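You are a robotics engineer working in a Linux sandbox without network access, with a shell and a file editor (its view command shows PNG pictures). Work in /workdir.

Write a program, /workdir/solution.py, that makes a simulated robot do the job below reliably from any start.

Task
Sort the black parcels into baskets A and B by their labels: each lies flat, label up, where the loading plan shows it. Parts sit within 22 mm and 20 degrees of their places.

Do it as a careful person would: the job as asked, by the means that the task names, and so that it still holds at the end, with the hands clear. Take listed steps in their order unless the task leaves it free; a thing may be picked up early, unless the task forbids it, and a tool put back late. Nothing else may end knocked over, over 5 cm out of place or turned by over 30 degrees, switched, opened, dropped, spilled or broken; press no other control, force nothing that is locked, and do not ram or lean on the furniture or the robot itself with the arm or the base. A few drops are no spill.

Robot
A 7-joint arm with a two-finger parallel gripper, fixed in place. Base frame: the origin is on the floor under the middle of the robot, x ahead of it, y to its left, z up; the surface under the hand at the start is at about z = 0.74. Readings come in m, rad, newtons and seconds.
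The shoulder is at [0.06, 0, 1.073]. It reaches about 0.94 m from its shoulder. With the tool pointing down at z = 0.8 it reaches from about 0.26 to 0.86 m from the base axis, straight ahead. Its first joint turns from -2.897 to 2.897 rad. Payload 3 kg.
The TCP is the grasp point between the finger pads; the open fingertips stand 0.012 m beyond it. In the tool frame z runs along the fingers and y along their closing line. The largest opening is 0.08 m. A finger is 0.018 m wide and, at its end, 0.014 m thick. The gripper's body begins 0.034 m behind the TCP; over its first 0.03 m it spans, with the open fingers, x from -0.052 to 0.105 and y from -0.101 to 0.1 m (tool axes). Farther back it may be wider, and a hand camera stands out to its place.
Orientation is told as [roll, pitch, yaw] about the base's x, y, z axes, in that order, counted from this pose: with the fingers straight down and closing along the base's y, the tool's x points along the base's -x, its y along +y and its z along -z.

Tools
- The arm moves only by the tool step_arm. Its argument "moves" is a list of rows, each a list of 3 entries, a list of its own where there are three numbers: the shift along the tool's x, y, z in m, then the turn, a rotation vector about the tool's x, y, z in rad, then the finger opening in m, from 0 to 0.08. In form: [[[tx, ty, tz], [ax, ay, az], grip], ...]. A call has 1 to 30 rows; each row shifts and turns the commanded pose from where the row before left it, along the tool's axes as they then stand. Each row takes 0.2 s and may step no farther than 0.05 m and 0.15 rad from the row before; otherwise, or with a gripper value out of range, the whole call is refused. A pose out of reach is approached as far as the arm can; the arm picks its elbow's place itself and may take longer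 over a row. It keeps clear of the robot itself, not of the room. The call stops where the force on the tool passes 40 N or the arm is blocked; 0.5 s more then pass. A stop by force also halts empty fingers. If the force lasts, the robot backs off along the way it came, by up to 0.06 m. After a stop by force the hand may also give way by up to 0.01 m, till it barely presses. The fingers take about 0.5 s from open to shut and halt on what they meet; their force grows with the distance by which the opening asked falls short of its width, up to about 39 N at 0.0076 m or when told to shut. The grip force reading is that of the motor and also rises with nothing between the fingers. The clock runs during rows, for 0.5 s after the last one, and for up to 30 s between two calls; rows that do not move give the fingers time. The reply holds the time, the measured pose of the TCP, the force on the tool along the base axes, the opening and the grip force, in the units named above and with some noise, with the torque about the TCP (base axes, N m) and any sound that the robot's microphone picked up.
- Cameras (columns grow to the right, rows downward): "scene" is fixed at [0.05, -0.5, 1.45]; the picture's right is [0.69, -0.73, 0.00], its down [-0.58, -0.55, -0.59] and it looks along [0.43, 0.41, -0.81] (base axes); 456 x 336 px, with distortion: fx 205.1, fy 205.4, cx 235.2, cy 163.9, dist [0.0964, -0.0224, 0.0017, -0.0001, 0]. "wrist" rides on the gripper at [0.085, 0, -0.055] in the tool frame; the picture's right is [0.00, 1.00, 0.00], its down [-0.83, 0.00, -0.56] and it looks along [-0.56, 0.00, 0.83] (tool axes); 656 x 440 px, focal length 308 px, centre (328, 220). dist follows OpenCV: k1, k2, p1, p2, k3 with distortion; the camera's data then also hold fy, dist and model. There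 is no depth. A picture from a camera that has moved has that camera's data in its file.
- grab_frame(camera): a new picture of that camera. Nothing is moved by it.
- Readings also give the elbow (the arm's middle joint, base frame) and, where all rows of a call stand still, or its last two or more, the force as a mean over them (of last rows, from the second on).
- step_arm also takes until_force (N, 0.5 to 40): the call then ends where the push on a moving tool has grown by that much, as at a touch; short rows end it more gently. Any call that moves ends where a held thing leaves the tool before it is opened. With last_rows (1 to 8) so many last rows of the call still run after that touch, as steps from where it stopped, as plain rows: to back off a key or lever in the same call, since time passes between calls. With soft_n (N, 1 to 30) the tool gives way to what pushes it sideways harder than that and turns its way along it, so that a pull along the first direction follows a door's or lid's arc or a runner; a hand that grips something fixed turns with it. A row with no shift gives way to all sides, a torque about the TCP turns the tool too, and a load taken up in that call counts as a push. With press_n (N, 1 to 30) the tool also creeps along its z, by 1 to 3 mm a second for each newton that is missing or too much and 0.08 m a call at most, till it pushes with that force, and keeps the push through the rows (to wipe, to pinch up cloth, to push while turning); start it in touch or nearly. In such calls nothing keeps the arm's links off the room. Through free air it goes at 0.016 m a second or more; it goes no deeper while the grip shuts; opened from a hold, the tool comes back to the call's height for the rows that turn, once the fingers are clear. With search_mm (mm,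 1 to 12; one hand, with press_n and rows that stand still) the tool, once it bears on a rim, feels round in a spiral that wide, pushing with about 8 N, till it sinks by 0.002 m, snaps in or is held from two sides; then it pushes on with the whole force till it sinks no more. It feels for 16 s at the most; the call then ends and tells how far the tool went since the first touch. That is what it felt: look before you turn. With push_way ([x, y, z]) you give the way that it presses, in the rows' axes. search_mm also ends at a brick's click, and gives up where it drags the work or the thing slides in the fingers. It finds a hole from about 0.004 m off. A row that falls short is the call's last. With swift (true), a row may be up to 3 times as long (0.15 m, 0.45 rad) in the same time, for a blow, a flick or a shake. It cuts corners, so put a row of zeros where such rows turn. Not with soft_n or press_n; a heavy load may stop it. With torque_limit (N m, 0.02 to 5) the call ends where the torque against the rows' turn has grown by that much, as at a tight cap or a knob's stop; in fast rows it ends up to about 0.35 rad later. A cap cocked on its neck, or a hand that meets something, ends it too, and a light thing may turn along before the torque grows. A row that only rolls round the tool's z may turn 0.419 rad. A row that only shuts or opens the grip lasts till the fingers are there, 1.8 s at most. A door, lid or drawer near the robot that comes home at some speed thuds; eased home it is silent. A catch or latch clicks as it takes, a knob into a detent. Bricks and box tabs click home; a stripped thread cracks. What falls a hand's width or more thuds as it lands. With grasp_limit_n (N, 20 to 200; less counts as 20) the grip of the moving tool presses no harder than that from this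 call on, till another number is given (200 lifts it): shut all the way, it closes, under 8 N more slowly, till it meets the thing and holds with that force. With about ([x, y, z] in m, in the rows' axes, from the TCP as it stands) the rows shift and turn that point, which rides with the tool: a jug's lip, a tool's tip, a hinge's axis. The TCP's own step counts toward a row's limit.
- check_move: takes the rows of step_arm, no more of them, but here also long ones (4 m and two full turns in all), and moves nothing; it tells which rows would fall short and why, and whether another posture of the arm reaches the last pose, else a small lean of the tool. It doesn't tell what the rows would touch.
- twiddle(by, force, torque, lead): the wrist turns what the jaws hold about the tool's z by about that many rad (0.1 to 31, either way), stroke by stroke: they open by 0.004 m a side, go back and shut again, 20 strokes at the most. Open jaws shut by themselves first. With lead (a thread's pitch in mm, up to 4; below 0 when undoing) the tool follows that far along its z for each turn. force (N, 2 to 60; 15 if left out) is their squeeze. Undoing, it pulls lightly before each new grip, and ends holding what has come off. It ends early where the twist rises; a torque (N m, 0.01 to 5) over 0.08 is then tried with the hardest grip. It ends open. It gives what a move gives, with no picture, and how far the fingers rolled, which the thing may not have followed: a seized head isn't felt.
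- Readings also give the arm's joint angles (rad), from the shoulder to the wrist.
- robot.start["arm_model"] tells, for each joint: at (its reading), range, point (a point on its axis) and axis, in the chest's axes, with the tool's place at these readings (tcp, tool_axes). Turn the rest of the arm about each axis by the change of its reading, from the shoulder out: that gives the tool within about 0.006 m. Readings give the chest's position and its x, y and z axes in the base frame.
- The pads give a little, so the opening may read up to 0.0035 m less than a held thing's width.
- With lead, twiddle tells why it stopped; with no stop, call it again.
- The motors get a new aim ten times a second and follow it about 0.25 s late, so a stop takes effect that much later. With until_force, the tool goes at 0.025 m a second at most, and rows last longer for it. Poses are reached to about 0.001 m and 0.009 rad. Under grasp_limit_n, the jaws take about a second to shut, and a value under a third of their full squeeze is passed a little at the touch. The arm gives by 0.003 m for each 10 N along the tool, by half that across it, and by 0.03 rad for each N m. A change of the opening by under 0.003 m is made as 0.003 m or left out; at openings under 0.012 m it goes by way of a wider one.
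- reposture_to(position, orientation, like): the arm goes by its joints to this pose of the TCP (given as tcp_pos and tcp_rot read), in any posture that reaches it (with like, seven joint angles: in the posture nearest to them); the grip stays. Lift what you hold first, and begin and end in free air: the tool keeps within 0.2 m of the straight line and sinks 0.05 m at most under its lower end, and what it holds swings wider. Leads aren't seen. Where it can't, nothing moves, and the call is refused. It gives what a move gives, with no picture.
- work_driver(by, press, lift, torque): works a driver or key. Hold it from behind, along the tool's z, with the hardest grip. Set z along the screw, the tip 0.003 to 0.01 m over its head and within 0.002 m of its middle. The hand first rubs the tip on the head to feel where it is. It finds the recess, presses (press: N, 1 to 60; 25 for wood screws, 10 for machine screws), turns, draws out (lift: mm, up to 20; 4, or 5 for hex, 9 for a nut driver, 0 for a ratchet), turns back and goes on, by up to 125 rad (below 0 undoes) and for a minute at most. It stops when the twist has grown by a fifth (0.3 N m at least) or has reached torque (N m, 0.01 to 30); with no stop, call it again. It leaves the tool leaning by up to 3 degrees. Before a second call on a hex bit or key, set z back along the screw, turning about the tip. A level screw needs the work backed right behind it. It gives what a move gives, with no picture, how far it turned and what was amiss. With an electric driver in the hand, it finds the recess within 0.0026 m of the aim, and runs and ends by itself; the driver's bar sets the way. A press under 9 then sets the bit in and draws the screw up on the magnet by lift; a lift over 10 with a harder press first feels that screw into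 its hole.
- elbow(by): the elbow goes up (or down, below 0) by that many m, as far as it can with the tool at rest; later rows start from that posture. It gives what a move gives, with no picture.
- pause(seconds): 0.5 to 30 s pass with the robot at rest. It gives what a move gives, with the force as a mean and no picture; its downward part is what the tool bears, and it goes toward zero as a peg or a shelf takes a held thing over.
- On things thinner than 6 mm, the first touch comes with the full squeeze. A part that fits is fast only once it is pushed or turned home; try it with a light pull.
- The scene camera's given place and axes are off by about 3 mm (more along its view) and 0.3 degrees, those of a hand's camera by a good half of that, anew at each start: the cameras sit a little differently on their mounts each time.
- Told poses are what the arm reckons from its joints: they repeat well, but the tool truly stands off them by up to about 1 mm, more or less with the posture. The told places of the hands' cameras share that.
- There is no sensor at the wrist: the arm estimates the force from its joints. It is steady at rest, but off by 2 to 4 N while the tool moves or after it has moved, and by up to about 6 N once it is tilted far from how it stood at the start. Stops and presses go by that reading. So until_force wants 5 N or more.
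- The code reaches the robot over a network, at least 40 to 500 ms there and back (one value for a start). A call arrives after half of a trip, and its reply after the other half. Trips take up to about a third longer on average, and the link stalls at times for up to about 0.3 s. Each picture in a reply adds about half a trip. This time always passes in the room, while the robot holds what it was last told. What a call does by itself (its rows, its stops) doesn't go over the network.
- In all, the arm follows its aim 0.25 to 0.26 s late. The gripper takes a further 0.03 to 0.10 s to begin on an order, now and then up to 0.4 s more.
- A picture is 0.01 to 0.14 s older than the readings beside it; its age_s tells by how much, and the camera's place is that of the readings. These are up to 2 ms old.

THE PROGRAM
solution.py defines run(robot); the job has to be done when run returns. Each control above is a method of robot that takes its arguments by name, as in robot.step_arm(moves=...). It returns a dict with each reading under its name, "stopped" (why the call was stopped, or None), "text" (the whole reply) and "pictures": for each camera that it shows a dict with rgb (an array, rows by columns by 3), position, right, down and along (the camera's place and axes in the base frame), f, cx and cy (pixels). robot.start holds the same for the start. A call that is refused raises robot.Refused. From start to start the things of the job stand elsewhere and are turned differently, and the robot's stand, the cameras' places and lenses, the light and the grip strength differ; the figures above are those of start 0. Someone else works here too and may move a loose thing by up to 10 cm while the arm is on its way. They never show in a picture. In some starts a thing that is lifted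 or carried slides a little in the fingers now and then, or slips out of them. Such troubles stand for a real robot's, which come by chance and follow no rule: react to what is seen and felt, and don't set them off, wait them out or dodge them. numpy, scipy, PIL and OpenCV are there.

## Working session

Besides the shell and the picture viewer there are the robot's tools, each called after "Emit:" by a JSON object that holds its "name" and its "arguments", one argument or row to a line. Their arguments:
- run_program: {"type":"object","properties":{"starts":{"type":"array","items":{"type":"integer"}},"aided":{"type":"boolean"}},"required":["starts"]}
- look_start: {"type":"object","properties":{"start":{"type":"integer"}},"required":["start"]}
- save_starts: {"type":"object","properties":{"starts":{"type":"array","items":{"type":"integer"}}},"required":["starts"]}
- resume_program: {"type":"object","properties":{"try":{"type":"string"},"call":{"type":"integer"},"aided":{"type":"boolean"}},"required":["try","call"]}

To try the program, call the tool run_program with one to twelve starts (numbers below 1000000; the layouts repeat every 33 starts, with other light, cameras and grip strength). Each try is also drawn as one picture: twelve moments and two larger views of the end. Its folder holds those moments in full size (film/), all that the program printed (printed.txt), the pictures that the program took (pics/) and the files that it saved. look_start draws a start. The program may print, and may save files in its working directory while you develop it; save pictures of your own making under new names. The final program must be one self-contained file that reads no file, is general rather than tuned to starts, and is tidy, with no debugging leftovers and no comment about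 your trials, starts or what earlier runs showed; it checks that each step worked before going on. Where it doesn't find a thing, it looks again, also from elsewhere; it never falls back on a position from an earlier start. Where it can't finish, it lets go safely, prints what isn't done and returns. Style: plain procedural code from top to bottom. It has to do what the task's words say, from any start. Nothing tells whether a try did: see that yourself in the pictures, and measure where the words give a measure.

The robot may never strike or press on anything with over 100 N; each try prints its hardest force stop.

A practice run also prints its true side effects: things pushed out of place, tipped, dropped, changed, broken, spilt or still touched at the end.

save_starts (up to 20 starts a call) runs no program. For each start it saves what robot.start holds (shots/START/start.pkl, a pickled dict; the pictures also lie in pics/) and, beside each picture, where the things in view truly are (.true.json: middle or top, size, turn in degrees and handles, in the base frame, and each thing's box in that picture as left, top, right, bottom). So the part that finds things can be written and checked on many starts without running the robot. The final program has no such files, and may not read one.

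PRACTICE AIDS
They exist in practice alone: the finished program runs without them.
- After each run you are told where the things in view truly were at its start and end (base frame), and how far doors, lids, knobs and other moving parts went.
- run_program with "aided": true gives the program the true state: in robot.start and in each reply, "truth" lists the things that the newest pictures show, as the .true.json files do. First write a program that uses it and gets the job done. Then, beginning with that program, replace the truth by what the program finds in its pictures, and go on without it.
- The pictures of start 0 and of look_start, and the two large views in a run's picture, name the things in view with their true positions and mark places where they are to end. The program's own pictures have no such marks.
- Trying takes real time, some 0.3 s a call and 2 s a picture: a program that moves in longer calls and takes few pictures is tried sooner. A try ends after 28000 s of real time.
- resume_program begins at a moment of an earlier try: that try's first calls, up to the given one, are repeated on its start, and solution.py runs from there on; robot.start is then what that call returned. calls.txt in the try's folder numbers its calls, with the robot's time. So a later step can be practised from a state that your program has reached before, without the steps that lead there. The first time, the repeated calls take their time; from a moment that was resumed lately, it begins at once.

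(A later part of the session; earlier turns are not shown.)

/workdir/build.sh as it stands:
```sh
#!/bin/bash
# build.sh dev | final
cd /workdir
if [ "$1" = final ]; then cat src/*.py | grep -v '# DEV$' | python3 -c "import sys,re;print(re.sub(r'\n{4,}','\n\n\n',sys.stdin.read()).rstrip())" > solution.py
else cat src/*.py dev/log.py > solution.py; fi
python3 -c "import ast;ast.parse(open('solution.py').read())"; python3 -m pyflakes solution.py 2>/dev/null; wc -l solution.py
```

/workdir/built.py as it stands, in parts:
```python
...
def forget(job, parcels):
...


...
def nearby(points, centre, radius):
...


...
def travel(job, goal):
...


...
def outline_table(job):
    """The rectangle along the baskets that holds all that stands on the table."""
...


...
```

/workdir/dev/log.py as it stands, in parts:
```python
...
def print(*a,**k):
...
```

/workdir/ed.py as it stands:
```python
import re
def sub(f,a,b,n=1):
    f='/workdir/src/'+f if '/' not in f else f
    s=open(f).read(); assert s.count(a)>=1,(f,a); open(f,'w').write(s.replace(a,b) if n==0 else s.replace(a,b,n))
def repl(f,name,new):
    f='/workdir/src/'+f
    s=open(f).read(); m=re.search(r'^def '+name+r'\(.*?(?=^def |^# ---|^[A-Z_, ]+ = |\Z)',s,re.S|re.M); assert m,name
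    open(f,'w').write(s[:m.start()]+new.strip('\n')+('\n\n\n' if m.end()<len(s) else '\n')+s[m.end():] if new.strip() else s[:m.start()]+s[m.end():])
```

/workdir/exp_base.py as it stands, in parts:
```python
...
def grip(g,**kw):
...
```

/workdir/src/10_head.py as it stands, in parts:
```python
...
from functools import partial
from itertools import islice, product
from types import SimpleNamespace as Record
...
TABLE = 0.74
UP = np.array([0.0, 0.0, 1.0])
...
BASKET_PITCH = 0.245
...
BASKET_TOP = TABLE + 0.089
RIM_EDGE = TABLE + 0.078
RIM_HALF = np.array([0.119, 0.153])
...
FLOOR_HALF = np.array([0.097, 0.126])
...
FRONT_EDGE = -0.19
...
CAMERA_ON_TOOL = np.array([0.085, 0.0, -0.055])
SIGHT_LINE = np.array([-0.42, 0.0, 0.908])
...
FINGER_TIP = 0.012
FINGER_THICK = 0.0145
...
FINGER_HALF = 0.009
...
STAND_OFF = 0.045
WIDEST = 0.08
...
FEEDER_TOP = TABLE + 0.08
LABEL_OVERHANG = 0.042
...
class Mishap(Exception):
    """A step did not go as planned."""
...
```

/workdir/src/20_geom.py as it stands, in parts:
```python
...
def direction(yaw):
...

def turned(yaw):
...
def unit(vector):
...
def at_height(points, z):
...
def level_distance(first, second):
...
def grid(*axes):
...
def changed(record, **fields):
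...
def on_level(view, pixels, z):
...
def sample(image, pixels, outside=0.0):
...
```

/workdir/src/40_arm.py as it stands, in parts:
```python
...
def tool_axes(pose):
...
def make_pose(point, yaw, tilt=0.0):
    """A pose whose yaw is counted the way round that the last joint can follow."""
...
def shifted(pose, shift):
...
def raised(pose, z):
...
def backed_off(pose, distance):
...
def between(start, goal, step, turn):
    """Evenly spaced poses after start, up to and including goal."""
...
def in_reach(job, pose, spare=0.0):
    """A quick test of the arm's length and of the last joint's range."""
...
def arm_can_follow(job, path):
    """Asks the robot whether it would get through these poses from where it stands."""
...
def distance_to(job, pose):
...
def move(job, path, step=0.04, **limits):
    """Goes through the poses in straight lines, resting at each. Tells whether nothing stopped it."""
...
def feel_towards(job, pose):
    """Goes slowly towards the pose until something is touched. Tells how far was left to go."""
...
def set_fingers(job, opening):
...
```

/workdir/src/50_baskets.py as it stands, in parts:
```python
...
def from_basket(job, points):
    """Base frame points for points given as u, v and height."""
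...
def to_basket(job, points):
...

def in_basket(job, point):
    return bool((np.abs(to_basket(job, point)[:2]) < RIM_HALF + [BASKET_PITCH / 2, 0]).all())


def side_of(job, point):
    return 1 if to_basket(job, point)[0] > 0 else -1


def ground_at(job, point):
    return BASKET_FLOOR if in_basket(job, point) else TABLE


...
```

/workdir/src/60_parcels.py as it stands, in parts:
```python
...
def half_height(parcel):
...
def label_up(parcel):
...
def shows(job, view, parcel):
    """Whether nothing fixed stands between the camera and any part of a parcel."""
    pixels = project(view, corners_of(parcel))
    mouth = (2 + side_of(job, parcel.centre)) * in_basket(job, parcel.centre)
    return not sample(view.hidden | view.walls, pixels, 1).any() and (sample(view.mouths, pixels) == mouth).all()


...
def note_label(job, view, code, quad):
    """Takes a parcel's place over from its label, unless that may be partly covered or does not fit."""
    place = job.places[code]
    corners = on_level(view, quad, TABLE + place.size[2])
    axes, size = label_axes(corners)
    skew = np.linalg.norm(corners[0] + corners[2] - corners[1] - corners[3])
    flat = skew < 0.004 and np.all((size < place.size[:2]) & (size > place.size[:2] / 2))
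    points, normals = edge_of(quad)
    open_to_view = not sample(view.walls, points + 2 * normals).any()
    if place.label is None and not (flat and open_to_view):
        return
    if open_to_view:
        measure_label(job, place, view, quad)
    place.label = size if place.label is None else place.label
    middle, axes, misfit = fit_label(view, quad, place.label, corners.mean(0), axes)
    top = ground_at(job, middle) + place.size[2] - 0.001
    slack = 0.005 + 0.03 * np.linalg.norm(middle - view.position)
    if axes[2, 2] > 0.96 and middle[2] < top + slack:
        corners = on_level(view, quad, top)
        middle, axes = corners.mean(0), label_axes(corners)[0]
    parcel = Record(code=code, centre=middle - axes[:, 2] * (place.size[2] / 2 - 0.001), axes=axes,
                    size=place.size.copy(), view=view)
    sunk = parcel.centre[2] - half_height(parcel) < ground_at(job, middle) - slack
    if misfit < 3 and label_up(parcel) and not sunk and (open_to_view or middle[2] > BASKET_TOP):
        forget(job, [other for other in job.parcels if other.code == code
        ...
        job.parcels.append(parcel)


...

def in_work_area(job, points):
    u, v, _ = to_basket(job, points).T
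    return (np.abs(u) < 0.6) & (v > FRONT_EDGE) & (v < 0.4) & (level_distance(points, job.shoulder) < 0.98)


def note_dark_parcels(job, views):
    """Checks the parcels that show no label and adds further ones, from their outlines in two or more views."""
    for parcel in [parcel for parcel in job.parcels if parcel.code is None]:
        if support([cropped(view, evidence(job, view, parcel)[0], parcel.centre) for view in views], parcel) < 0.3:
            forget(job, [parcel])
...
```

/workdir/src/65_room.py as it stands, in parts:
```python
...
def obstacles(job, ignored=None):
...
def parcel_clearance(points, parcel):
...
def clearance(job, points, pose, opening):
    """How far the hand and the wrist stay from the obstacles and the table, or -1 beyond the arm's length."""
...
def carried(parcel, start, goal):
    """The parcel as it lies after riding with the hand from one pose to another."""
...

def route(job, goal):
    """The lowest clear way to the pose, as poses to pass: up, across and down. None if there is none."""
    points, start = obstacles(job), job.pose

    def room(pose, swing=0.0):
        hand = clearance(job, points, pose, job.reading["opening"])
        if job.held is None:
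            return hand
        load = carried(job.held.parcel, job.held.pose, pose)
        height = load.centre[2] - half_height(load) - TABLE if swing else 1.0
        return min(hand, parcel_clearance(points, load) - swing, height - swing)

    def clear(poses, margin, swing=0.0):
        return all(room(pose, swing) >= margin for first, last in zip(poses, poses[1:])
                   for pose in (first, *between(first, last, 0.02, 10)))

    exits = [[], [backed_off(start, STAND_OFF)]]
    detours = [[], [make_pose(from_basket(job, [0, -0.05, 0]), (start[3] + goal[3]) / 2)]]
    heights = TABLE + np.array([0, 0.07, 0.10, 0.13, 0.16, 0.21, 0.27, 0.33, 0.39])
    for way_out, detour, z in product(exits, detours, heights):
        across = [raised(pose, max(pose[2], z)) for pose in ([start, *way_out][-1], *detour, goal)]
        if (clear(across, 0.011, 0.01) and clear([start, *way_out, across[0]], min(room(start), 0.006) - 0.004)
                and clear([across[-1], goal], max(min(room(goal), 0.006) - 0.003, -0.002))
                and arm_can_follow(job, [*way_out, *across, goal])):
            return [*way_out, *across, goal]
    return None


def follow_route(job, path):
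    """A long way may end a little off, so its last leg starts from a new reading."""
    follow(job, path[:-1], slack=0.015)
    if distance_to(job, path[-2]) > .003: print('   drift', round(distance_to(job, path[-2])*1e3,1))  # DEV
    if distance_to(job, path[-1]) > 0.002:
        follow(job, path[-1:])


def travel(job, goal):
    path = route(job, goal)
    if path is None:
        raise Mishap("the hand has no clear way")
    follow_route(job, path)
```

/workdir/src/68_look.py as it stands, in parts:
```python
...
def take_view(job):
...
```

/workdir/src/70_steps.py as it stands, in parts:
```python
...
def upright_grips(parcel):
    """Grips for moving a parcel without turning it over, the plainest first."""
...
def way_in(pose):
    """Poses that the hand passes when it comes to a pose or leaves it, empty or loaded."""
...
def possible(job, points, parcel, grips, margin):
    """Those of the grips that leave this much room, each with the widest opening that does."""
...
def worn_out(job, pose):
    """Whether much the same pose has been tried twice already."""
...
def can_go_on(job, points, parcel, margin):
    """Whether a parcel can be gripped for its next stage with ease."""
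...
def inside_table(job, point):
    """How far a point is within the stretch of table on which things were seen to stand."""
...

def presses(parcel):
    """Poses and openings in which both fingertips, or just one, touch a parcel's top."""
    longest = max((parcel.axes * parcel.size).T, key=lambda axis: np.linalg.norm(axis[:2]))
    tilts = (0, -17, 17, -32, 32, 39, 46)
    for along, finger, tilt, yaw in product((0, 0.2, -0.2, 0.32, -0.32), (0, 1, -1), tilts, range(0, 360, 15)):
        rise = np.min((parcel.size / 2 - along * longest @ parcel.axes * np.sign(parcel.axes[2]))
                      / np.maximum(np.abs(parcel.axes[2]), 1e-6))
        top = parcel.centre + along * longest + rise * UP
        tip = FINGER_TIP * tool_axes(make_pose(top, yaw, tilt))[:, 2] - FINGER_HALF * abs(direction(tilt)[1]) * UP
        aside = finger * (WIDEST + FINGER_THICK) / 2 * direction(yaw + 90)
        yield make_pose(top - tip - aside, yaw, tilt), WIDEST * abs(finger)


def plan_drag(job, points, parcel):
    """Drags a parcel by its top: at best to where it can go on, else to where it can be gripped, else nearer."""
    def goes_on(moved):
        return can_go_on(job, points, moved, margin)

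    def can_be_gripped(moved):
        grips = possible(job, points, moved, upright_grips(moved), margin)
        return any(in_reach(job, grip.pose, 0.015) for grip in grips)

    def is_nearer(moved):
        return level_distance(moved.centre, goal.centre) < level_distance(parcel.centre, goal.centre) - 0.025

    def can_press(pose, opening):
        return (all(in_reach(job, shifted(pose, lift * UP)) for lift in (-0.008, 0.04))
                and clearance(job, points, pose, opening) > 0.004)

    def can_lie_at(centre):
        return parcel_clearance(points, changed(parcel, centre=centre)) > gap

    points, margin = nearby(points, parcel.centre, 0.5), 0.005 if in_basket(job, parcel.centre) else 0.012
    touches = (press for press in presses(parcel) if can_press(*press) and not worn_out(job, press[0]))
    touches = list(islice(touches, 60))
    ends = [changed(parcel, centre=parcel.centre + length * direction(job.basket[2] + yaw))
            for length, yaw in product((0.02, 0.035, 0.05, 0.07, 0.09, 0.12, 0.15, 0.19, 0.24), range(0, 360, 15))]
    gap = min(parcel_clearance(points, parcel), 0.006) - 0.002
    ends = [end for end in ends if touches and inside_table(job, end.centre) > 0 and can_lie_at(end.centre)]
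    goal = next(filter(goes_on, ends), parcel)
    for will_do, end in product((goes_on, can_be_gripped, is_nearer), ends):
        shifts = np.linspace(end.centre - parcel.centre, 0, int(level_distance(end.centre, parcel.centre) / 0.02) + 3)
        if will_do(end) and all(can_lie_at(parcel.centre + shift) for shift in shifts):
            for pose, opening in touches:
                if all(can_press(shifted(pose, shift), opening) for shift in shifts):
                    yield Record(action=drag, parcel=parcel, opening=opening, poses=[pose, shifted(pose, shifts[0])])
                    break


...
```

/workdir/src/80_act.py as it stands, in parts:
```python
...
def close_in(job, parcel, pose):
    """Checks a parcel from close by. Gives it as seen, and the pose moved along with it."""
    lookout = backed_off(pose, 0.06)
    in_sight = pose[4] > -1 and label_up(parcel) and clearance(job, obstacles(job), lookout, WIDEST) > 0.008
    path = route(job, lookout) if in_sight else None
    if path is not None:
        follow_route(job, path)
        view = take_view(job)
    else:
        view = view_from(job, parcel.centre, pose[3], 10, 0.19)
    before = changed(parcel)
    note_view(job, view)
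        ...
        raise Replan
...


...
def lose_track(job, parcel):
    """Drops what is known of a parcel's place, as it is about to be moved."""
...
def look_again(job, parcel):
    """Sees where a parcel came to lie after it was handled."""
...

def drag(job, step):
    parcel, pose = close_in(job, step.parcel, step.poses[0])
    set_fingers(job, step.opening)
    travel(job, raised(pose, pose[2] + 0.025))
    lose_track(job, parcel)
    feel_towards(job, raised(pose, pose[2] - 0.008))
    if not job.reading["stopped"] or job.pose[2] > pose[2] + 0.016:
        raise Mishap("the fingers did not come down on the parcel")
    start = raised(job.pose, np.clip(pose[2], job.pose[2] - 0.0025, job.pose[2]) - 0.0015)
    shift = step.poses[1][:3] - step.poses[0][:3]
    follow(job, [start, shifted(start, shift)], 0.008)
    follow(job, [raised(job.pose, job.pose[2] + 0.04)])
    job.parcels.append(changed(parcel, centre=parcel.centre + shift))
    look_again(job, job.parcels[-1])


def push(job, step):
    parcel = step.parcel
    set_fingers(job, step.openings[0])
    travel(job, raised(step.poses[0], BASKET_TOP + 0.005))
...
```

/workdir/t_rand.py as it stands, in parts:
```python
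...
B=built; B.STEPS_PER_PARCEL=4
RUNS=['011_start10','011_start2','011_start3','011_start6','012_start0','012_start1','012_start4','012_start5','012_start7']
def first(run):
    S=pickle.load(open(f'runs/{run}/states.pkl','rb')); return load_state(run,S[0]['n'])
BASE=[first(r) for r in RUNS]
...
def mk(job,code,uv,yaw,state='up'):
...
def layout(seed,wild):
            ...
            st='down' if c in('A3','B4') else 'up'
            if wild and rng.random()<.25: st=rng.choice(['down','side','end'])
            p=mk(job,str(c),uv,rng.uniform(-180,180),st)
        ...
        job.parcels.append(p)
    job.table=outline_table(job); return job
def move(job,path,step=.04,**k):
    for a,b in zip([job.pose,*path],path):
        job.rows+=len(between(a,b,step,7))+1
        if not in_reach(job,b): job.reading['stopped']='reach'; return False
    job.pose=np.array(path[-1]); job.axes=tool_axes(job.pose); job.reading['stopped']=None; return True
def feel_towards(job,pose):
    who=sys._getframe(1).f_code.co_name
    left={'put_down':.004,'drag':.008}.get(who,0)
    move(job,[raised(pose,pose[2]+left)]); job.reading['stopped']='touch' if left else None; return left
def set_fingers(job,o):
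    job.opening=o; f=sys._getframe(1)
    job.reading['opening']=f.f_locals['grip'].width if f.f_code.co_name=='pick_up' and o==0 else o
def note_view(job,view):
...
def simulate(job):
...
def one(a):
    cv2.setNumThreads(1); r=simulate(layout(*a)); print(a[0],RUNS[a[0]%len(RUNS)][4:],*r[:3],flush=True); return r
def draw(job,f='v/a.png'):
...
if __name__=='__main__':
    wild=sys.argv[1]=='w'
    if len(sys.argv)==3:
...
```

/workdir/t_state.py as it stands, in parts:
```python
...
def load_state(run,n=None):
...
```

```bash
cd /workdir && python3 - <<'E'
from ed import *
repl('50_baskets.py','in_basket','''
def in_basket(job, point):
    return bool((np.abs(to_basket(job, point)[:2]) < FLOOR_HALF + [BASKET_PITCH / 2, 0] + 0.005).all())


def behind_rim(job, eye, points):
    """For which points the line of sight passes the baskets' rims on their inner side."""
    crossings = [points + (eye - points) * (z - points[:, 2:]) / (eye[2] - points[:, 2:])
                 for z in (RIM_EDGE - 0.005, BASKET_TOP)]
    return (np.abs(to_basket(job, crossings)[..., :2]) < RIM_HALF + [BASKET_PITCH / 2, 0] + 0.002).all(2).any(0)
''')
sub('60_parcels.py','''    open_to_view = not sample(view.walls, points + 2 * normals).any()
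''','''    border = points + 2 * normals
    covered = sample(view.walls, border) * behind_rim(job, view.position, on_level(view, border, corners[0, 2]))
    open_to_view = not covered.any()
''')
repl('68_look.py','view_from','''
def screened(job, pose, target):
    """How much of the top of a parcel on the table the baskets would hide from the hand's camera."""
    if in_basket(job, target) or target[2] > RIM_EDGE - 0.01:
        return 0.0
    top = target + grid([-0.016, 0, 0.016], [-0.016, 0, 0.016], [0.01]) @ turned(job.basket[2]).T
    return behind_rim(job, pose[:3] + tool_axes(pose) @ CAMERA_ON_TOOL, top).mean()


def view_from(job, target, yaw, tilt, distance):
    """Takes a picture of the target from about this hand attitude and distance, as the arm and the room allow."""
    points, choices = obstacles(job), []
    for turn, lean, farther in product((0, 25, -25, 50, -50, 90, -90, 135, -135, 180), range(0, 60, 7), (0, 0.05)):
        axes = tool_axes(make_pose(target, yaw + turn, tilt - lean))
        pose = make_pose(target - axes @ (CAMERA_ON_TOOL + (distance + farther) * SIGHT_LINE), yaw + turn, tilt - lean)
        choices.append((abs(turn) + 1.2 * lean + 400 * farther + 500 * screened(job, pose, target), pose))
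    for _, pose in sorted(choices, key=lambda choice: choice[0]):
        roomy = pose[4] > -35 and clearance(job, points, pose, WIDEST) > 0.02 and in_reach(job, pose, 0.025)
        path = route(job, pose) if roomy else None
        if path is not None:
            follow_route(job, path)
            return take_view(job)
    raise Mishap("there is no place to look from")
''')
sub('80_act.py','''    in_sight = pose[4] > -1 and label_up(parcel) and clearance(job, obstacles(job), lookout, WIDEST) > 0.008
    path = route(job, lookout) if in_sight else None
''','''    in_sight = pose[4] > -1 and label_up(parcel) and not screened(job, lookout, parcel.centre)
    path = route(job, lookout) if in_sight and clearance(job, obstacles(job), lookout, WIDEST) > 0.008 else None
''')
repl('65_room.py','route','''
def route(job, goal):
    """The lowest clear way to the pose: up, across, down to where the room gets tight, and on. None if there is none."""
    points, start = obstacles(job), job.pose

    def room(pose, swing=0.0):
        hand = clearance(job, points, pose, job.reading["opening"])
        if job.held is None:
            return hand
        load = carried(job.held.parcel, job.held.pose, pose)
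        height = load.centre[2] - half_height(load) - TABLE if swing else 1.0
        return min(hand, parcel_clearance(points, load) - swing, height - swing)

    def clear(poses, margin, swing=0.0, step=0.01):
        return all(room(pose, swing) >= margin for first, last in zip(poses, poses[1:])
                   for pose in (first, *between(first, last, step, 10)))

    exits = [[], [backed_off(start, STAND_OFF)]]
    detours = [[], [make_pose(from_basket(job, [0, -0.05, 0]), (start[3] + goal[3]) / 2)]]
    heights = TABLE + np.array([0, 0.07, 0.10, 0.13, 0.16, 0.21, 0.27, 0.33, 0.39])
    for way_out, detour, z in product(exits, detours, heights):
        across = [raised(pose, max(pose[2], z)) for pose in ([start, *way_out][-1], *detour, goal)]
        if (clear(across, 0.011, 0.01, 0.02) and clear([start, *way_out, across[0]], min(room(start), 0.006) - 0.004)
                and clear([across[-1], goal], max(min(room(goal), 0.006) - 0.003, 0))
                and arm_can_follow(job, [*way_out, *across, goal])):
            roomy = takewhile(lambda pose: room(pose) > 0.008, between(across[-1], goal, 0.005, 10))
            return [*way_out, *across, [across[-1], *roomy][-1], goal]
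    return None
''')
repl('65_room.py','follow_route','''
def follow_route(job, path):
    """A long way may end a little off, so the way down starts from a new reading. Its tight end is felt along."""
    *across, brink, goal = path
    follow(job, across, slack=0.015)
    if distance_to(job, across[-1]) > .003: print('   drift', round(distance_to(job, across[-1])*1e3,1))  # DEV
    if distance_to(job, brink) > 0.002:
        follow(job, [brink])
    if distance_to(job, goal) > 0.002: print('   tight', round(distance_to(job, goal)*1e3,1))  # DEV
    if distance_to(job, goal) > 0.002:
        follow(job, [goal], 0.005, until_force=10)
''')
repl('40_arm.py','follow','''
def follow(job, path, step=0.04, slack=0.005, **limits):
    """Moves along a path and checks that the hand has arrived."""
    if not move(job, path, step, **limits) or distance_to(job, path[-1]) > slack:
        raise Mishap(f"a move ended early ({job.reading['stopped'] or 'short of its goal'})")
''')
sub('10_head.py','import islice, product','import islice, product, takewhile')
E
python3 - <<'E'
from t_state import *
job=load_state('022_start77',45); print((to_basket(job,job.board)*1e3).round())
job=load_state('022_start83',45); print((to_basket(job,job.board)*1e3).round())
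E
grep -h drift runs/02*/log.txt | sort -k2 -n | tail -8;  grep -h drift runs/02*/log.txt | wc -l
```

```text
[[-163.  217.  740.]
 [-176.  373. 1011.]
 [ 251.  251.  740.]
 [ 239.  406. 1011.]]
[[-279.  262.  740.]
 [-246.  417. 1011.]
 [ 127.  176.  740.]
 [ 160.  331. 1011.]]
   drift 4.4
   drift 5.3
   drift 5.6
   drift 5.7
   drift 11.1
   drift 11.7
   drift 11.8
   drift 12.6
41
```

```bash
cd /workdir && grep -B2 -A1 -E "drift 1[0-9]" runs/02*/log.txt | cut -c1-220; grep -B2 "short of its goal" runs/02*/log.txt | cut -c1-220 | head -50
```

```text
runs/022_start69/log.txt-Trying again: the fingers met something on their way to a parcel.
runs/022_start69/log.txt-== #294 t=475 cpu=41 n=13 stow A4 [-517.   78.  753.] yaw 110 up [0. 0. 1.] size [85. 39. 27.] | [(-520, 87, 756, 110, 0), (-72, 27, 759, 0, 0)]
runs/022_start69/log.txt:   drift 11.1
runs/022_start69/log.txt-   #297 stopped: stopped in row 2: the force on the tool passed its limit at 43 N (the readings are from after the stop); the commanded pose is now the measured one [0.0642, 0.7623, 0.826] [-0.3,
--
runs/022_start69/log.txt-Trying again: the fingers met something on their way to a parcel.
runs/022_start69/log.txt-== #796 t=1340 cpu=100 n=13 carry A4 [-518.   76.  753.] yaw 110 up [0. 0. 1.] size [85. 39. 27.] | [(-518, 76, 756, -70, 0), (-450, 0, 756, -70, 0)]
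runs/022_start69/log.txt:   drift 11.8
runs/022_start69/log.txt-Trying again: a move ended early (short of its goal).
runs/022_start69/log.txt-== #813 t=1371 cpu=102 n=13 carry A4 [-517.   76.  753.] yaw 110 up [0. 0. 1.] size [85. 39. 27.] | [(-521, 85, 756, -70, 0), (-453, 9, 756, -70, 0)]
runs/022_start69/log.txt:   drift 11.7
runs/022_start69/log.txt-Trying again: a move ended early (short of its goal).
runs/022_start69/log.txt-== #830 t=1401 cpu=105 n=13 carry A4 [-518.   76.  753.] yaw 110 up [0. 0. 1.] size [85. 39. 27.] | [(-521, 86, 756, -70, 0), (-453, 9, 756, -70, 0)]
runs/022_start69/log.txt:   drift 12.6
runs/022_start69/log.txt-Trying again: a move ended early (short of its goal).
runs/022_start69/log.txt-== #796 t=1340 cpu=100 n=13 carry A4 [-518.   76.  753.] yaw 110 up [0. 0. 1.] size [85. 39. 27.] | [(-518, 76, 756, -70, 0), (-450, 0, 756, -70, 0)]
runs/022_start69/log.txt-   drift 11.8
runs/022_start69/log.txt:Trying again: a move ended early (short of its goal).
runs/022_start69/log.txt-== #813 t=1371 cpu=102 n=13 carry A4 [-517.   76.  753.] yaw 110 up [0. 0. 1.] size [85. 39. 27.] | [(-521, 85, 756, -70, 0), (-453, 9, 756, -70, 0)]
runs/022_start69/log.txt-   drift 11.7
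runs/022_start69/log.txt:Trying again: a move ended early (short of its goal).
runs/022_start69/log.txt-== #830 t=1401 cpu=105 n=13 carry A4 [-518.   76.  753.] yaw 110 up [0. 0. 1.] size [85. 39. 27.] | [(-521, 86, 756, -70, 0), (-453, 9, 756, -70, 0)]
runs/022_start69/log.txt-   drift 12.6
runs/022_start69/log.txt:Trying again: a move ended early (short of its goal).
--
runs/022_start83/log.txt-   drift 3.4
runs/022_start83/log.txt-refit [ 2.7 -0.4 -0.1] 3.3 [-0.3 -0.1  0.4] [0.52 0.55 0.83 0.86]
runs/022_start83/log.txt:Trying again: a move ended early (short of its goal).
```

```bash
cd /workdir && python3 - <<'E'
from ed import *
repl('60_parcels.py','in_work_area','''
def in_work_area(job, points):
    """Which points are over the table, within the arm's reach and not behind the board."""
    u, v, _ = to_basket(job, points).T
    foot, lean = job.board[2] - job.board[0], at_height(job.board[1] - job.board[0], 0)
    offset = points - job.board[::2].mean(0)
    behind = (np.abs(offset @ foot) < 0.55 * foot @ foot) & (offset @ lean > 0)
    return (np.abs(u) < 0.6) & (v > FRONT_EDGE) & (v < 0.4) & (level_distance(points, job.shoulder) < 0.98) & ~behind
''')
repl('70_steps.py','presses','''
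def presses(parcel):
    """Poses and openings in which both fingertips, or just one, touch a parcel's top."""
    wide, long = sorted((parcel.axes * parcel.size).T, key=lambda axis: np.linalg.norm(axis[:2]))[1:]
    offsets = [*np.outer((0, 0.2, -0.2, 0.32, -0.32), long), *np.outer((0.25, -0.25), wide)]
    for offset, finger, tilt, yaw in product(offsets, (0, 1, -1), (0, -17, 17, -32, 32, 39, 46), range(0, 360, 15)):
        rise = np.min((parcel.size / 2 - offset @ parcel.axes * np.sign(parcel.axes[2]))
                      / np.maximum(np.abs(parcel.axes[2]), 1e-6))
        top = parcel.centre + offset + rise * UP
        tip = FINGER_TIP * tool_axes(make_pose(top, yaw, tilt))[:, 2] - FINGER_HALF * abs(direction(tilt)[1]) * UP
        aside = finger * (WIDEST + FINGER_THICK) / 2 * direction(yaw + 90)
        yield make_pose(top - tip - aside, yaw, tilt), WIDEST * abs(finger)


def can_press(job, points, pose, opening, margin=0.005):
    """Whether the hand can come to a pose along its axis and bear down there."""
    way = [pose, raised(pose, pose[2] - 0.003), *way_in(pose)[1:4]]
    return all(in_reach(job, passed, 0.003) and clearance(job, points, passed, opening) > margin for passed in way)
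''')
sub('70_steps.py','''    def can_press(pose, opening):
        return (all(in_reach(job, shifted(pose, lift * UP)) for lift in (-0.008, 0.04))
                and clearance(job, points, pose, opening) > 0.004)

''','')
sub('70_steps.py','if can_press(*press) and','if can_press(job, points, *press) and')
sub('70_steps.py','all(can_press(shifted(pose, shift), opening) for','all(can_press(job, points, shifted(pose, shift), opening) for')
repl('80_act.py','drag','''
def drag(job, step):
    parcel, pose = close_in(job, step.parcel, step.poses[0])
    shift, points = step.poses[1][:3] - step.poses[0][:3], obstacles(job, parcel)
    if not all(can_press(job, points, shifted(pose, share * shift), step.opening, 0.002) for share in (0, 0.5, 1)):
        raise Replan
    set_fingers(job, step.opening)
    travel(job, backed_off(pose, STAND_OFF))
    lose_track(job, parcel)
    feel_towards(job, backed_off(pose, -0.016))
    if (not job.reading["stopped"] or job.pose[2] > pose[2] + 0.016
            or clearance(job, points, job.pose, step.opening) < 0.002):
        raise Mishap("the fingers did not come down on the parcel")
    start = raised(job.pose, np.clip(pose[2], job.pose[2] - 0.0025, job.pose[2]) - 0.0015)
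    follow(job, [start, shifted(start, shift)], 0.008)
    follow(job, way_in(raised(job.pose, job.pose[2] + 0.004))[:3:2], 0.015)
    job.parcels.append(changed(parcel, centre=parcel.centre + shift))
    look_again(job, job.parcels[-1])
''')
E
sed -n '/^def feel_towards/,/^def unwind/p' src/40_arm.py; grep -h " drag " runs/0[12]*/log.txt runs/01[5-9]*/printed.txt runs/02[01]*/printed.txt 2>/dev/null | grep -v "24[0-9]\. " | cut -c1-200 | head -40; grep -l " drag " runs/0[12]*/log.txt runs/01[5-9]*/printed.txt runs/02[01]*/printed.txt
```

```text
def feel_towards(job, pose):
    """Goes slowly towards the pose until something is touched. Tells how far was left to go."""
    if move(job, [shifted(pose, 0.012 * unit(job.pose[:3] - pose[:3]))], step=0.005, until_force=6):
        move(job, [pose], step=0.003, until_force=6)
    return distance_to(job, pose)


def unwind(job):
== #673 t=1020 cpu=77 n=13 drag None [323.  50. 754.] yaw 79 up [ 0.  0. -1.] size [75. 36. 27.] | [(323, 50, 779, 165, 0), (358, 50, 779, 165, 0)]
== #847 t=1432 cpu=108 n=13 drag A4 [-518.   76.  753.] yaw 110 up [0. 0. 1.] size [85. 39. 27.] | [(-518, 76, 779, 45, 0), (-498, 76, 779, 45, 0)]
== #1105 t=1830 cpu=141 n=13 drag A4 [-498.   76.  753.] yaw 110 up [0. 0. 1.] size [85. 39. 27.] | [(-498, 76, 779, 45, 0), (-478, 76, 779, 45, 0)]
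== #1364 t=2234 cpu=176 n=13 drag A4 [-480.   76.  753.] yaw 110 up [0. 0. 1.] size [85. 39. 27.] | [(-480, 76, 779, 45, 0), (-460, 76, 779, 45, 0)]
== #1404 t=2298 cpu=190 n=13 drag B3 [310. 134. 751.] yaw 97 up [0. 0. 1.] size [85. 45. 22.] | [(310, 134, 774, 165, 0), (360, 134, 774, 165, 0)]
== #386 t=618 cpu=56 n=13 drag A3 [-96.  56. 756.] yaw -5 up [0. 0. 1.] size [66. 39. 26.] | [(-83, 7, 781, 0, 0), (-118, -28, 781, 0, 0)]
== #716 t=1144 cpu=96 n=13 drag A6 [-81. -42. 771.] yaw 1 up [-0.15 -0.    0.99] size [78. 35. 30.] | [(-84, -40, 800, -30, -17), (-74, -23, 800, -30, -17)]
== #917 t=1487 cpu=120 n=13 drag B6 [330. -82. 752.] yaw -76 up [0. 0. 1.] size [79. 43. 25.] | [(330, -82, 777, 150, 0), (350, -82, 777, 150, 0)]
== #762 t=1375 cpu=99 n=13 drag A6 [-339.  214.  755.] yaw -87 up [-0. -0.  1.] size [78. 36. 30.] | [(-342, 211, 784, 45, -17), (-359, 181, 784, 45, -17)]
== #830 t=1497 cpu=108 n=13 drag B6 [ 289. -126.  752.] yaw 89 up [0. 0. 1.] size [81. 43. 25.] | [(292, -128, 779, 150, -17), (362, -128, 779, 150, -17)]
== #935 t=1466 cpu=254 n=13 drag None [-71.  29. 765.] yaw -2 up [-0.03  0.72  0.69] size [67. 38. 27.] | [(-71, 29, 796, 180, 0), (-90, 24, 796, 180, 0)]
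== #1267 t=2004 cpu=379 n=12 drag B6 [336. -96. 753.] yaw 91 up [0. 0. 1.] size [81. 43. 25.] | [(336, -96, 777, 149, 0), (371, -96, 777, 149, 0)]
== #1433 t=2258 cpu=419 n=12 drag A1 [400. 279. 752.] yaw -171 up [0. 0. 1.] size [84. 42. 24.] | [(399, 273, 779, 74, -32), (335, 209, 779, 74, -32)]
== #1250 t=2044 cpu=207 n=12 drag B6 [ 303. -127.  752.] yaw 94 up [0. 0. 1.] size [80. 43. 25.] | [(303, -127, 777, 165, 0), (371, -108, 777, 165, 0)]
== #652 t=1047 cpu=80 n=13 drag A7 [292. 309. 756.] yaw 178 up [0. 0. 1.] size [67. 42. 32.] | [(294, 306, 786, 120, -17), (343, 256, 786, 120, -17)]
== #772 t=1244 cpu=93 n=13 drag A2 [-315.  -26.  755.] yaw -113 up [0. 0. 1.] size [77. 45. 30.] | [(-315, -26, 782, -15, 0), (-358, -1, 782, -15, 0)]
== #940 t=1540 cpu=115 n=13 drag B6 [ 308. -100.  752.] yaw 101 up [0. 0. 1.] size [80. 43. 24.] | [(308, -100, 776, 150, 0), (378, -100, 776, 150, 0)]
== #2657 t=4075 cpu=501 n=12 drag None [563.  64. 765.] yaw -88 up [-0.03 -0.86  0.5 ] size [81. 40. 24.] | [(563, 64, 800, 45, 0), (476, 87, 800, 45, 0)]
== #2772 t=4253 cpu=526 n=12 drag None [560.  66. 758.] yaw -89 up [0. 1. 0.] size [85. 37. 25.] | [(560, 66, 789, 45, 0), (473, 90, 789, 45, 0)]
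== #2886 t=4427 cpu=550 n=12 drag None [561.  66. 758.] yaw -89 up [0. 1. 0.] size [85. 37. 26.] | [(561, 66, 789, 60, 0), (474, 89, 789, 60, 0)]
== #3000 t=4604 cpu=578 n=12 drag None [557.  65. 760.] yaw -90 up [0. 1. 0.] size [83. 39. 23.] | [(557, 65, 791, 60, 0), (470, 89, 791, 60, 0)]
== #3057 t=4692 cpu=591 n=12 drag None [558.  70. 760.] yaw -88 up [0. 1. 0.] size [85. 39. 24.] | [(558, 70, 791, 45, 0), (471, 94, 791, 45, 0)]
== #3114 t=4778 cpu=603 n=12 drag None [558.  61. 760.] yaw -89 up [0. 1. 0.] size [84. 39. 24.] | [(558, 61, 791, 75, 0), (471, 84, 791, 75, 0)]
== #3171 t=4864 cpu=616 n=12 drag None [562.  63. 766.] yaw -89 up [-0.06  0.88 -0.47] size [81. 40. 24.] | [(562, 63, 801, 75, 0), (475, 86, 801, 75, 0)]
== #717 t=1330 cpu=66 n=13 drag B6 [329. -84. 753.] yaw -76 up [0. 0. 1.] size [81. 42. 25.] | [(329, -84, 777, 150, 0), (349, -84, 777, 150, 0)]
== #601 t=1061 cpu=52 n=13 drag A6 [-265.  205.  755.] yaw -19 up [0. 0. 1.] size [78. 36. 29.] | [(-298, 172, 781, -45, 0), (-418, -36, 781, -45, 0)]
== #652 t=1162 cpu=58 n=13 drag A4 [-419.  113.  753.] yaw 52 up [0. 0. 1.] size [86. 40. 27.] | [(-420, 109, 781, 75, -17), (-407, 61, 781, 75, -17)]
== #981 t=1662 cpu=112 n=13 drag A6 [-314.  292.  755.] yaw -161 up [0. 0. 1.] size [77. 35. 30.] | [(-352, 263, 785, -60, 32), (-390, 118, 785, -60, 32)]
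== #553 t=862 cpu=46 n=13 drag A4 [-517.   78.  753.] yaw 110 up [0. 0. 1.] size [85. 39. 26.] | [(-517, 78, 778, 45, 0), (-450, 96, 778, 45, 0)]
== #589 t=916 cpu=55 n=13 drag B3 [308. 133. 750.] yaw 97 up [0. 0. 1.] size [86. 45. 21.] | [(308, 133, 773, 165, 0), (358, 133, 773, 165, 0)]
== #583 t=970 cpu=49 n=13 drag A6 [-338.  212.  755.] yaw -87 up [0. 0. 1.] size [78. 35. 29.] | [(-341, 210, 783, 45, -17), (-358, 179, 783, 45, -17)]
== #646 t=1071 cpu=56 n=13 drag B6 [ 290. -121.  752.] yaw 89 up [0. 0. 1.] size [80. 43. 25.] | [(293, -123, 779, 135, -17), (363, -123, 779, 135, -17)]
== #501 t=847 cpu=41 n=13 drag B6 [336. -87. 752.] yaw 92 up [0. 0. 1.] size [81. 43. 25.] | [(336, -87, 777, 150, 0), (356, -87, 777, 150, 0)]
== #537 t=908 cpu=47 n=13 drag A1 [395. 290. 752.] yaw -171 up [0. 0. 1.] size [84. 41. 24.] | [(393, 284, 779, 75, -32), (329, 220, 779, 75, -32)]
== #726 t=1345 cpu=79 n=13 drag B6 [330. -83. 753.] yaw -76 up [0. 0. 1.] size [79. 43. 25.] | [(330, -83, 777, 150, 0), (350, -83, 777, 150, 0)]
== #856 t=1472 cpu=102 n=13 drag A6 [-312.  288.  755.] yaw -161 up [0. 0. 1.] size [78. 35. 31.] | [(-341, 251, 786, -45, 32), (-390, 67, 786, -45, 32)]
== #906 t=1571 cpu=110 n=13 drag A4 [-440.  149.  754.] yaw -80 up [0. 0. 1.] size [85. 39. 27.] | [(-440, 145, 781, 75, -17), (-427, 97, 781, 75, -17)]
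== #287 t=481 cpu=53 n=13 drag B2 [-183.  -75.  757.] yaw 51 up [0. 0. 1.] size [71. 41. 27.] | [(-180, -28, 785, 0, 17), (-136, -3, 785, 0, 17)]
== #801 t=1412 cpu=112 n=13 drag B6 [ 315. -109.  768.] yaw 92 up [0.07 0.   1.  ] size [81. 44. 24.] | [(315, -109, 792, 135, 0), (365, -109, 792, 135, 0)]
== #806 t=1426 cpu=114 n=13 drag A6 [-303.  180.  755.] yaw -96 up [0. 0. 1.] size [79. 36. 30.] | [(-303, 180, 782, -75, 0), (-289, 194, 782, -75, 0)]
runs/022_start67/log.txt
runs/022_start69/log.txt
runs/022_start70/log.txt
runs/022_start74/log.txt
runs/022_start77/log.txt
runs/022_start78/log.txt
runs/022_start83/log.txt
runs/015_start1/printed.txt
runs/015_start4/printed.txt
runs/015_start6/printed.txt
runs/015_start7/printed.txt
runs/017_start3/printed.txt
runs/017_start8/printed.txt
runs/018_start11/printed.txt
runs/018_start4/printed.txt
runs/018_start7/printed.txt
runs/019_start12/printed.txt
runs/019_start37/printed.txt
runs/019_start44/printed.txt
runs/020_start17/printed.txt
runs/020_start18/printed.txt
runs/020_start19/printed.txt
runs/021_start33/printed.txt
runs/021_start35/printed.txt
runs/021_start38/printed.txt
runs/021_start39/printed.txt
runs/021_start40/printed.txt
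runs/021_start43/printed.txt
```

```bash
cd /workdir && python3 - <<'E'
from ed import *
repl('70_steps.py','can_press','''
def can_press(job, points, pose, opening, margin):
    return (all(in_reach(job, shifted(pose, lift * UP)) for lift in (-0.008, 0.04))
            and clearance(job, points, pose, opening) > margin)


def press_hover(job, points, pose, opening, margin):
    """Where the hand comes from to press, and goes afterwards: above the pose, or else back along its axis."""
    for hover in (shifted(pose, 0.03 * UP), backed_off(pose, STAND_OFF)):
        way = np.vstack([np.linspace(pose, hover, 4), np.linspace(hover, shifted(hover, 0.06 * UP), 4)[1:]])
        if all(clearance(job, points, passed, opening) > margin for passed in way):
            return hover
    return None
''')
repl('70_steps.py','plan_drag','''
def plan_drag(job, points, parcel):
    """Drags a parcel by its top: at best to where it can go on, else to where it can be gripped, else nearer."""
    def goes_on(moved):
        return can_go_on(job, points, moved, margin)

    def can_be_gripped(moved):
        grips = possible(job, points, moved, upright_grips(moved), margin)
        return any(in_reach(job, grip.pose, 0.015) for grip in grips)

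    def is_nearer(moved):
        return level_distance(moved.centre, goal.centre) < level_distance(parcel.centre, goal.centre) - 0.025

    def can_visit(pose, opening):
        return can_press(job, points, pose, opening, 0.004) and press_hover(job, points, pose, opening, 0.004) is not None

    def can_lie_at(centre):
        return parcel_clearance(points, changed(parcel, centre=centre)) > gap

    points, margin = nearby(points, parcel.centre, 0.5), 0.005 if in_basket(job, parcel.centre) else 0.012
    touches = list(islice((press for press in presses(parcel) if can_visit(*press) and not worn_out(job, press[0])), 60))
    ends = [changed(parcel, centre=parcel.centre + length * direction(job.basket[2] + yaw))
            for length, yaw in product((0.02, 0.035, 0.05, 0.07, 0.09, 0.12, 0.15, 0.19, 0.24), range(0, 360, 15))]
    gap = min(parcel_clearance(points, parcel), 0.006) - 0.002
    ends = [end for end in ends if touches and inside_table(job, end.centre) > 0 and can_lie_at(end.centre)]
    goal = next(filter(goes_on, ends), parcel)
    for will_do, end in product((goes_on, can_be_gripped, is_nearer), ends):
        shifts = np.linspace(end.centre - parcel.centre, 0, int(level_distance(end.centre, parcel.centre) / 0.02) + 3)
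        if will_do(end) and all(can_lie_at(parcel.centre + shift) for shift in shifts):
            for pose, opening in touches:
                way = [shifted(pose, shift) for shift in shifts]
                if all(can_press(job, points, passed, opening, 0.004) for passed in way) and can_visit(way[0], opening):
                    yield Record(action=drag, parcel=parcel, opening=opening, poses=[pose, way[0]])
                    break
''')
repl('80_act.py','drag','''
def drag(job, step):
    parcel, pose = close_in(job, step.parcel, step.poses[0])
    shift, points = step.poses[1][:3] - step.poses[0][:3], obstacles(job, parcel)
    hover, away = (press_hover(job, points, shifted(pose, way), step.opening, 0.002) for way in (0 * shift, shift))
    if hover is None or away is None:
        raise Replan
    set_fingers(job, step.opening)
    travel(job, hover)
    lose_track(job, parcel)
    feel_towards(job, shifted(pose, 0.016 * unit(pose[:3] - hover[:3])))
    if (not job.reading["stopped"] or job.pose[2] > pose[2] + 0.016
            or clearance(job, points, job.pose, step.opening) < 0.001):
        raise Mishap("the fingers did not come down on the parcel")
    start = raised(job.pose, np.clip(pose[2], job.pose[2] - 0.0025, job.pose[2]) - 0.0015)
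    follow(job, [start, shifted(start, shift)], 0.008)
    follow(job, [raised(job.pose, job.pose[2] + 0.005), away], 0.015)
    job.parcels.append(changed(parcel, centre=parcel.centre + shift))
    look_again(job, job.parcels[-1])
''')
E
python3 - <<'E'
import re
s=open('/workdir/t_rand.py').read()
s=s.replace("RUNS=['011_start10','011_start2','011_start3','011_start6','012_start0','012_start1','012_start4','012_start5','012_start7']","RUNS=['021_start33','022_start67','021_start35','022_start70','021_start38','021_start39','021_start40','022_start74','022_start75','021_start43','022_start77','022_start79','022_start80','022_start81','022_start82','022_start83','020_start18','020_start19']")
s=s.replace("return load_state(run,S[0]['n'])","job=load_state(run,S[0]['n']); c=job.clutter[0]; job.clutter=[c,at_height(c[c[:,2]<.741]-LABEL_OVERHANG*direction(job.basket[2]+90),FEEDER_TOP)]; return job")
s=s.replace("'drag':.008}","'drag':.016}").replace("move(job,[raised(pose,pose[2]+left)])","move(job,[shifted(pose,left*unit(job.pose[:3]-pose[:3]))])")
s=s.replace('''    job.table=outline_table(job); return job''','''    job.table=outline_table(job)
    if wild=='h':   # one or two parcels against the outside of a wall
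        for p in list(rng.choice(job.parcels,2,replace=False)):
            forget(job,[p])
            for k in range(300):
                st=rng.choice(['up','down','side']); wall=rng.choice([0,0,0,0,1,2]); sd=rng.choice([-1,1])
                uv=np.array([(sd*.3,rng.uniform(-.11,.11)),(rng.uniform(-.2,.2),-.2),(rng.uniform(-.2,.2),.2)][wall]); yaw=(90 if wall==0 else 0)+rng.choice([0,180,0,180,90])+rng.normal()*8
                J=changed(job,parcels=[]); P=obstacles(J); stepv=np.array([(-sd*.001,0),(0,.001),(0,-.001)][wall])
                while parcel_clearance(P,mk(job,p.true,uv+stepv,yaw,st))>.004 and abs(uv[0])<.4: uv=uv+stepv
                q=mk(job,p.true,uv,yaw,st)
                if parcel_clearance(obstacles(job),q)>.003 and uv[1]>-.17 and not in_basket(job,q.centre): break
            job.parcels.append(q); job.note=getattr(job,'note','')+f' {q.true} {st} {(uv*1e3).round()} {round(yaw)}'
    return job''')
s=s.replace("if wild and rng.random()<.25","if wild=='w' and rng.random()<.25").replace("wild=sys.argv[1]=='w'","wild=sys.argv[1].strip('n')")
s=s.replace("r=simulate(layout(*a)); print(a[0],RUNS[a[0]%len(RUNS)][4:],*r[:3],flush=True)","job=layout(*a); r=simulate(job); print(a[0],RUNS[a[0]%len(RUNS)][4:],*r[:3],getattr(job,'note',''),flush=True)")
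open('/workdir/t_rand.py','w').write(s)
E
time OMP_NUM_THREADS=1 timeout 560 python3 t_rand.py h 0 18 2>&1 | cut -c1-260
```

```text
0 start33 [('A6', [-238.0, 287.0], 173, 0.8, [0.0, 0.0, 1.0]), ('B2', [-38.0, -146.0], -166, 0.36, [0.0, 1.0, 0.0])] {'stow': 11, 'carry': 5, 'turn': 6, 'drag': 2} 62  B2 side [ -38. -146.] 194 B5 down [251.  38.] 275
2 start35 [('B3', [-141.0, -160.0], 173, 0.35, [0.0, 0.0, -1.0])] {'stow': 12, 'carry': 6, 'turn': 6, 'drag': 1} 41  A2 side [-251.  -45.] 99 B3 down [-141. -160.] 173
1 start67 [] {'stow': 13, 'carry': 3, 'turn': 8, 'drag': 4} 116  B5 side [-31. 151.] 2 A4 down [249.  92.] 96
3 start70 [('A2', [200.0, -155.0], -179, 0.37, [0.0, 0.0, 1.0])] {'stow': 12, 'turn': 4, 'carry': 4} 34  A5 up [-263.  -60.] 183 A2 up [ 200. -155.] 181
4 start38 [] {'stow': 12, 'turn': 7, 'carry': 5, 'drag': 5, 'mishap': 3} 59  B6 side [-157.  148.] 181 B3 down [-250.  -94.] 98
5 start39 [('A7', [174.0, -164.0], -15, 0.34, [0.0, 0.0, -1.0])] {'stow': 12, 'turn': 6, 'carry': 6, 'drag': 1} 44  B6 side [249.  41.] 281 A7 down [ 174. -164.] -15
7 start74 [] {'stow': 13, 'turn': 8, 'carry': 9, 'drag': 4} 76  B3 side [242.  15.] 268 B2 down [-248. -102.] 278
6 start40 [('B2', [-138.0, -149.0], 2, 0.43, [0.0, 1.0, 0.0])] {'stow': 12, 'turn': 6, 'carry': 6, 'drag': 2} 96  A2 down [-256.   16.] 100 B2 side [-138. -149.] 2
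8 start75 [('A5', [44.0, 147.0], -1, 0.6, [0.0, 1.0, 0.0])] {'stow': 12, 'carry': 5, 'turn': 6, 'drag': 2} 55  A5 side [ 44. 147.] -1 A7 down [-252.  -96.] 87
9 start43 [('B4', [-90.0, 334.0], -158, 0.9, [0.0, 0.0, -1.0])] {'stow': 12, 'carry': 8, 'turn': 4, 'drag': 5} 69  B2 up [ 248. -107.] 270 A7 side [246.  75.] 269
11 start79 [] {'stow': 13, 'turn': 6, 'carry': 2, 'drag': 3} 36  A3 side [246. -62.] 100 B6 down [-254.   63.] 80
10 start77 [('A7', [-17.0, -153.0], -3, 0.32, [0.0, 1.0, 0.0])] {'stow': 12, 'carry': 4, 'turn': 6, 'drag': 7, 'mishap': 4} 77  A7 side [ -17. -153.] -3 B2 down [-251.   80.] 275
12 start80 [('B2', [-38.0, -152.0], -175, 0.32, [0.0, 0.0, 1.0])] {'stow': 12, 'turn': 6, 'carry': 4, 'drag': 1} 43  B6 down [-25. 157.] 184 B2 up [ -38. -152.] 185
13 start81 [('A7', [167.0, -157.0], 3, 0.35, [0.0, 0.0, 1.0]), ('A5', [74.0, -150.0], 172, 0.32, [0.0, 1.0, 0.0])] {'stow': 11, 'carry': 5, 'turn': 4} 38  A7 up [ 167. -157.] 3 A5 side [  74. -150.] 172
14 start82 [] {'turn': 4, 'carry': 6, 'stow': 13, 'drag': 3} 42  B4 up [-248. -100.] 87 A1 side [-240.  108.] 85
15 start83 [('A1', [-37.0, -154.0], -1, 0.35, [0.0, 0.0, -1.0])] {'stow': 12, 'turn': 4, 'carry': 8, 'drag': 1} 51  A1 down [ -37. -154.] -1 B2 up [257.  72.] 287
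17 start19 [('B2', [8.0, -151.0], 178, 0.36, [0.0, 0.0, 1.0])] {'stow': 12, 'turn': 6, 'carry': 5, 'drag': 1} 37  B5 side [-264.   80.] 187 B2 up [   8. -151.] 178
real	9m20.013s
user	0m0.587s
sys	0m0.133s
```

```bash
cd /workdir && ./build.sh dev && awk 'length>120{print FILENAME": "FNR}' src/*.py
```

```text
1955 solution.py
src/60_parcels.py: 259
src/60_parcels.py: 269
src/60_parcels.py: 278
src/65_room.py: 80
src/68_look.py: 82
src/70_steps.py: 230
src/70_steps.py: 236
src/80_act.py: 116
```

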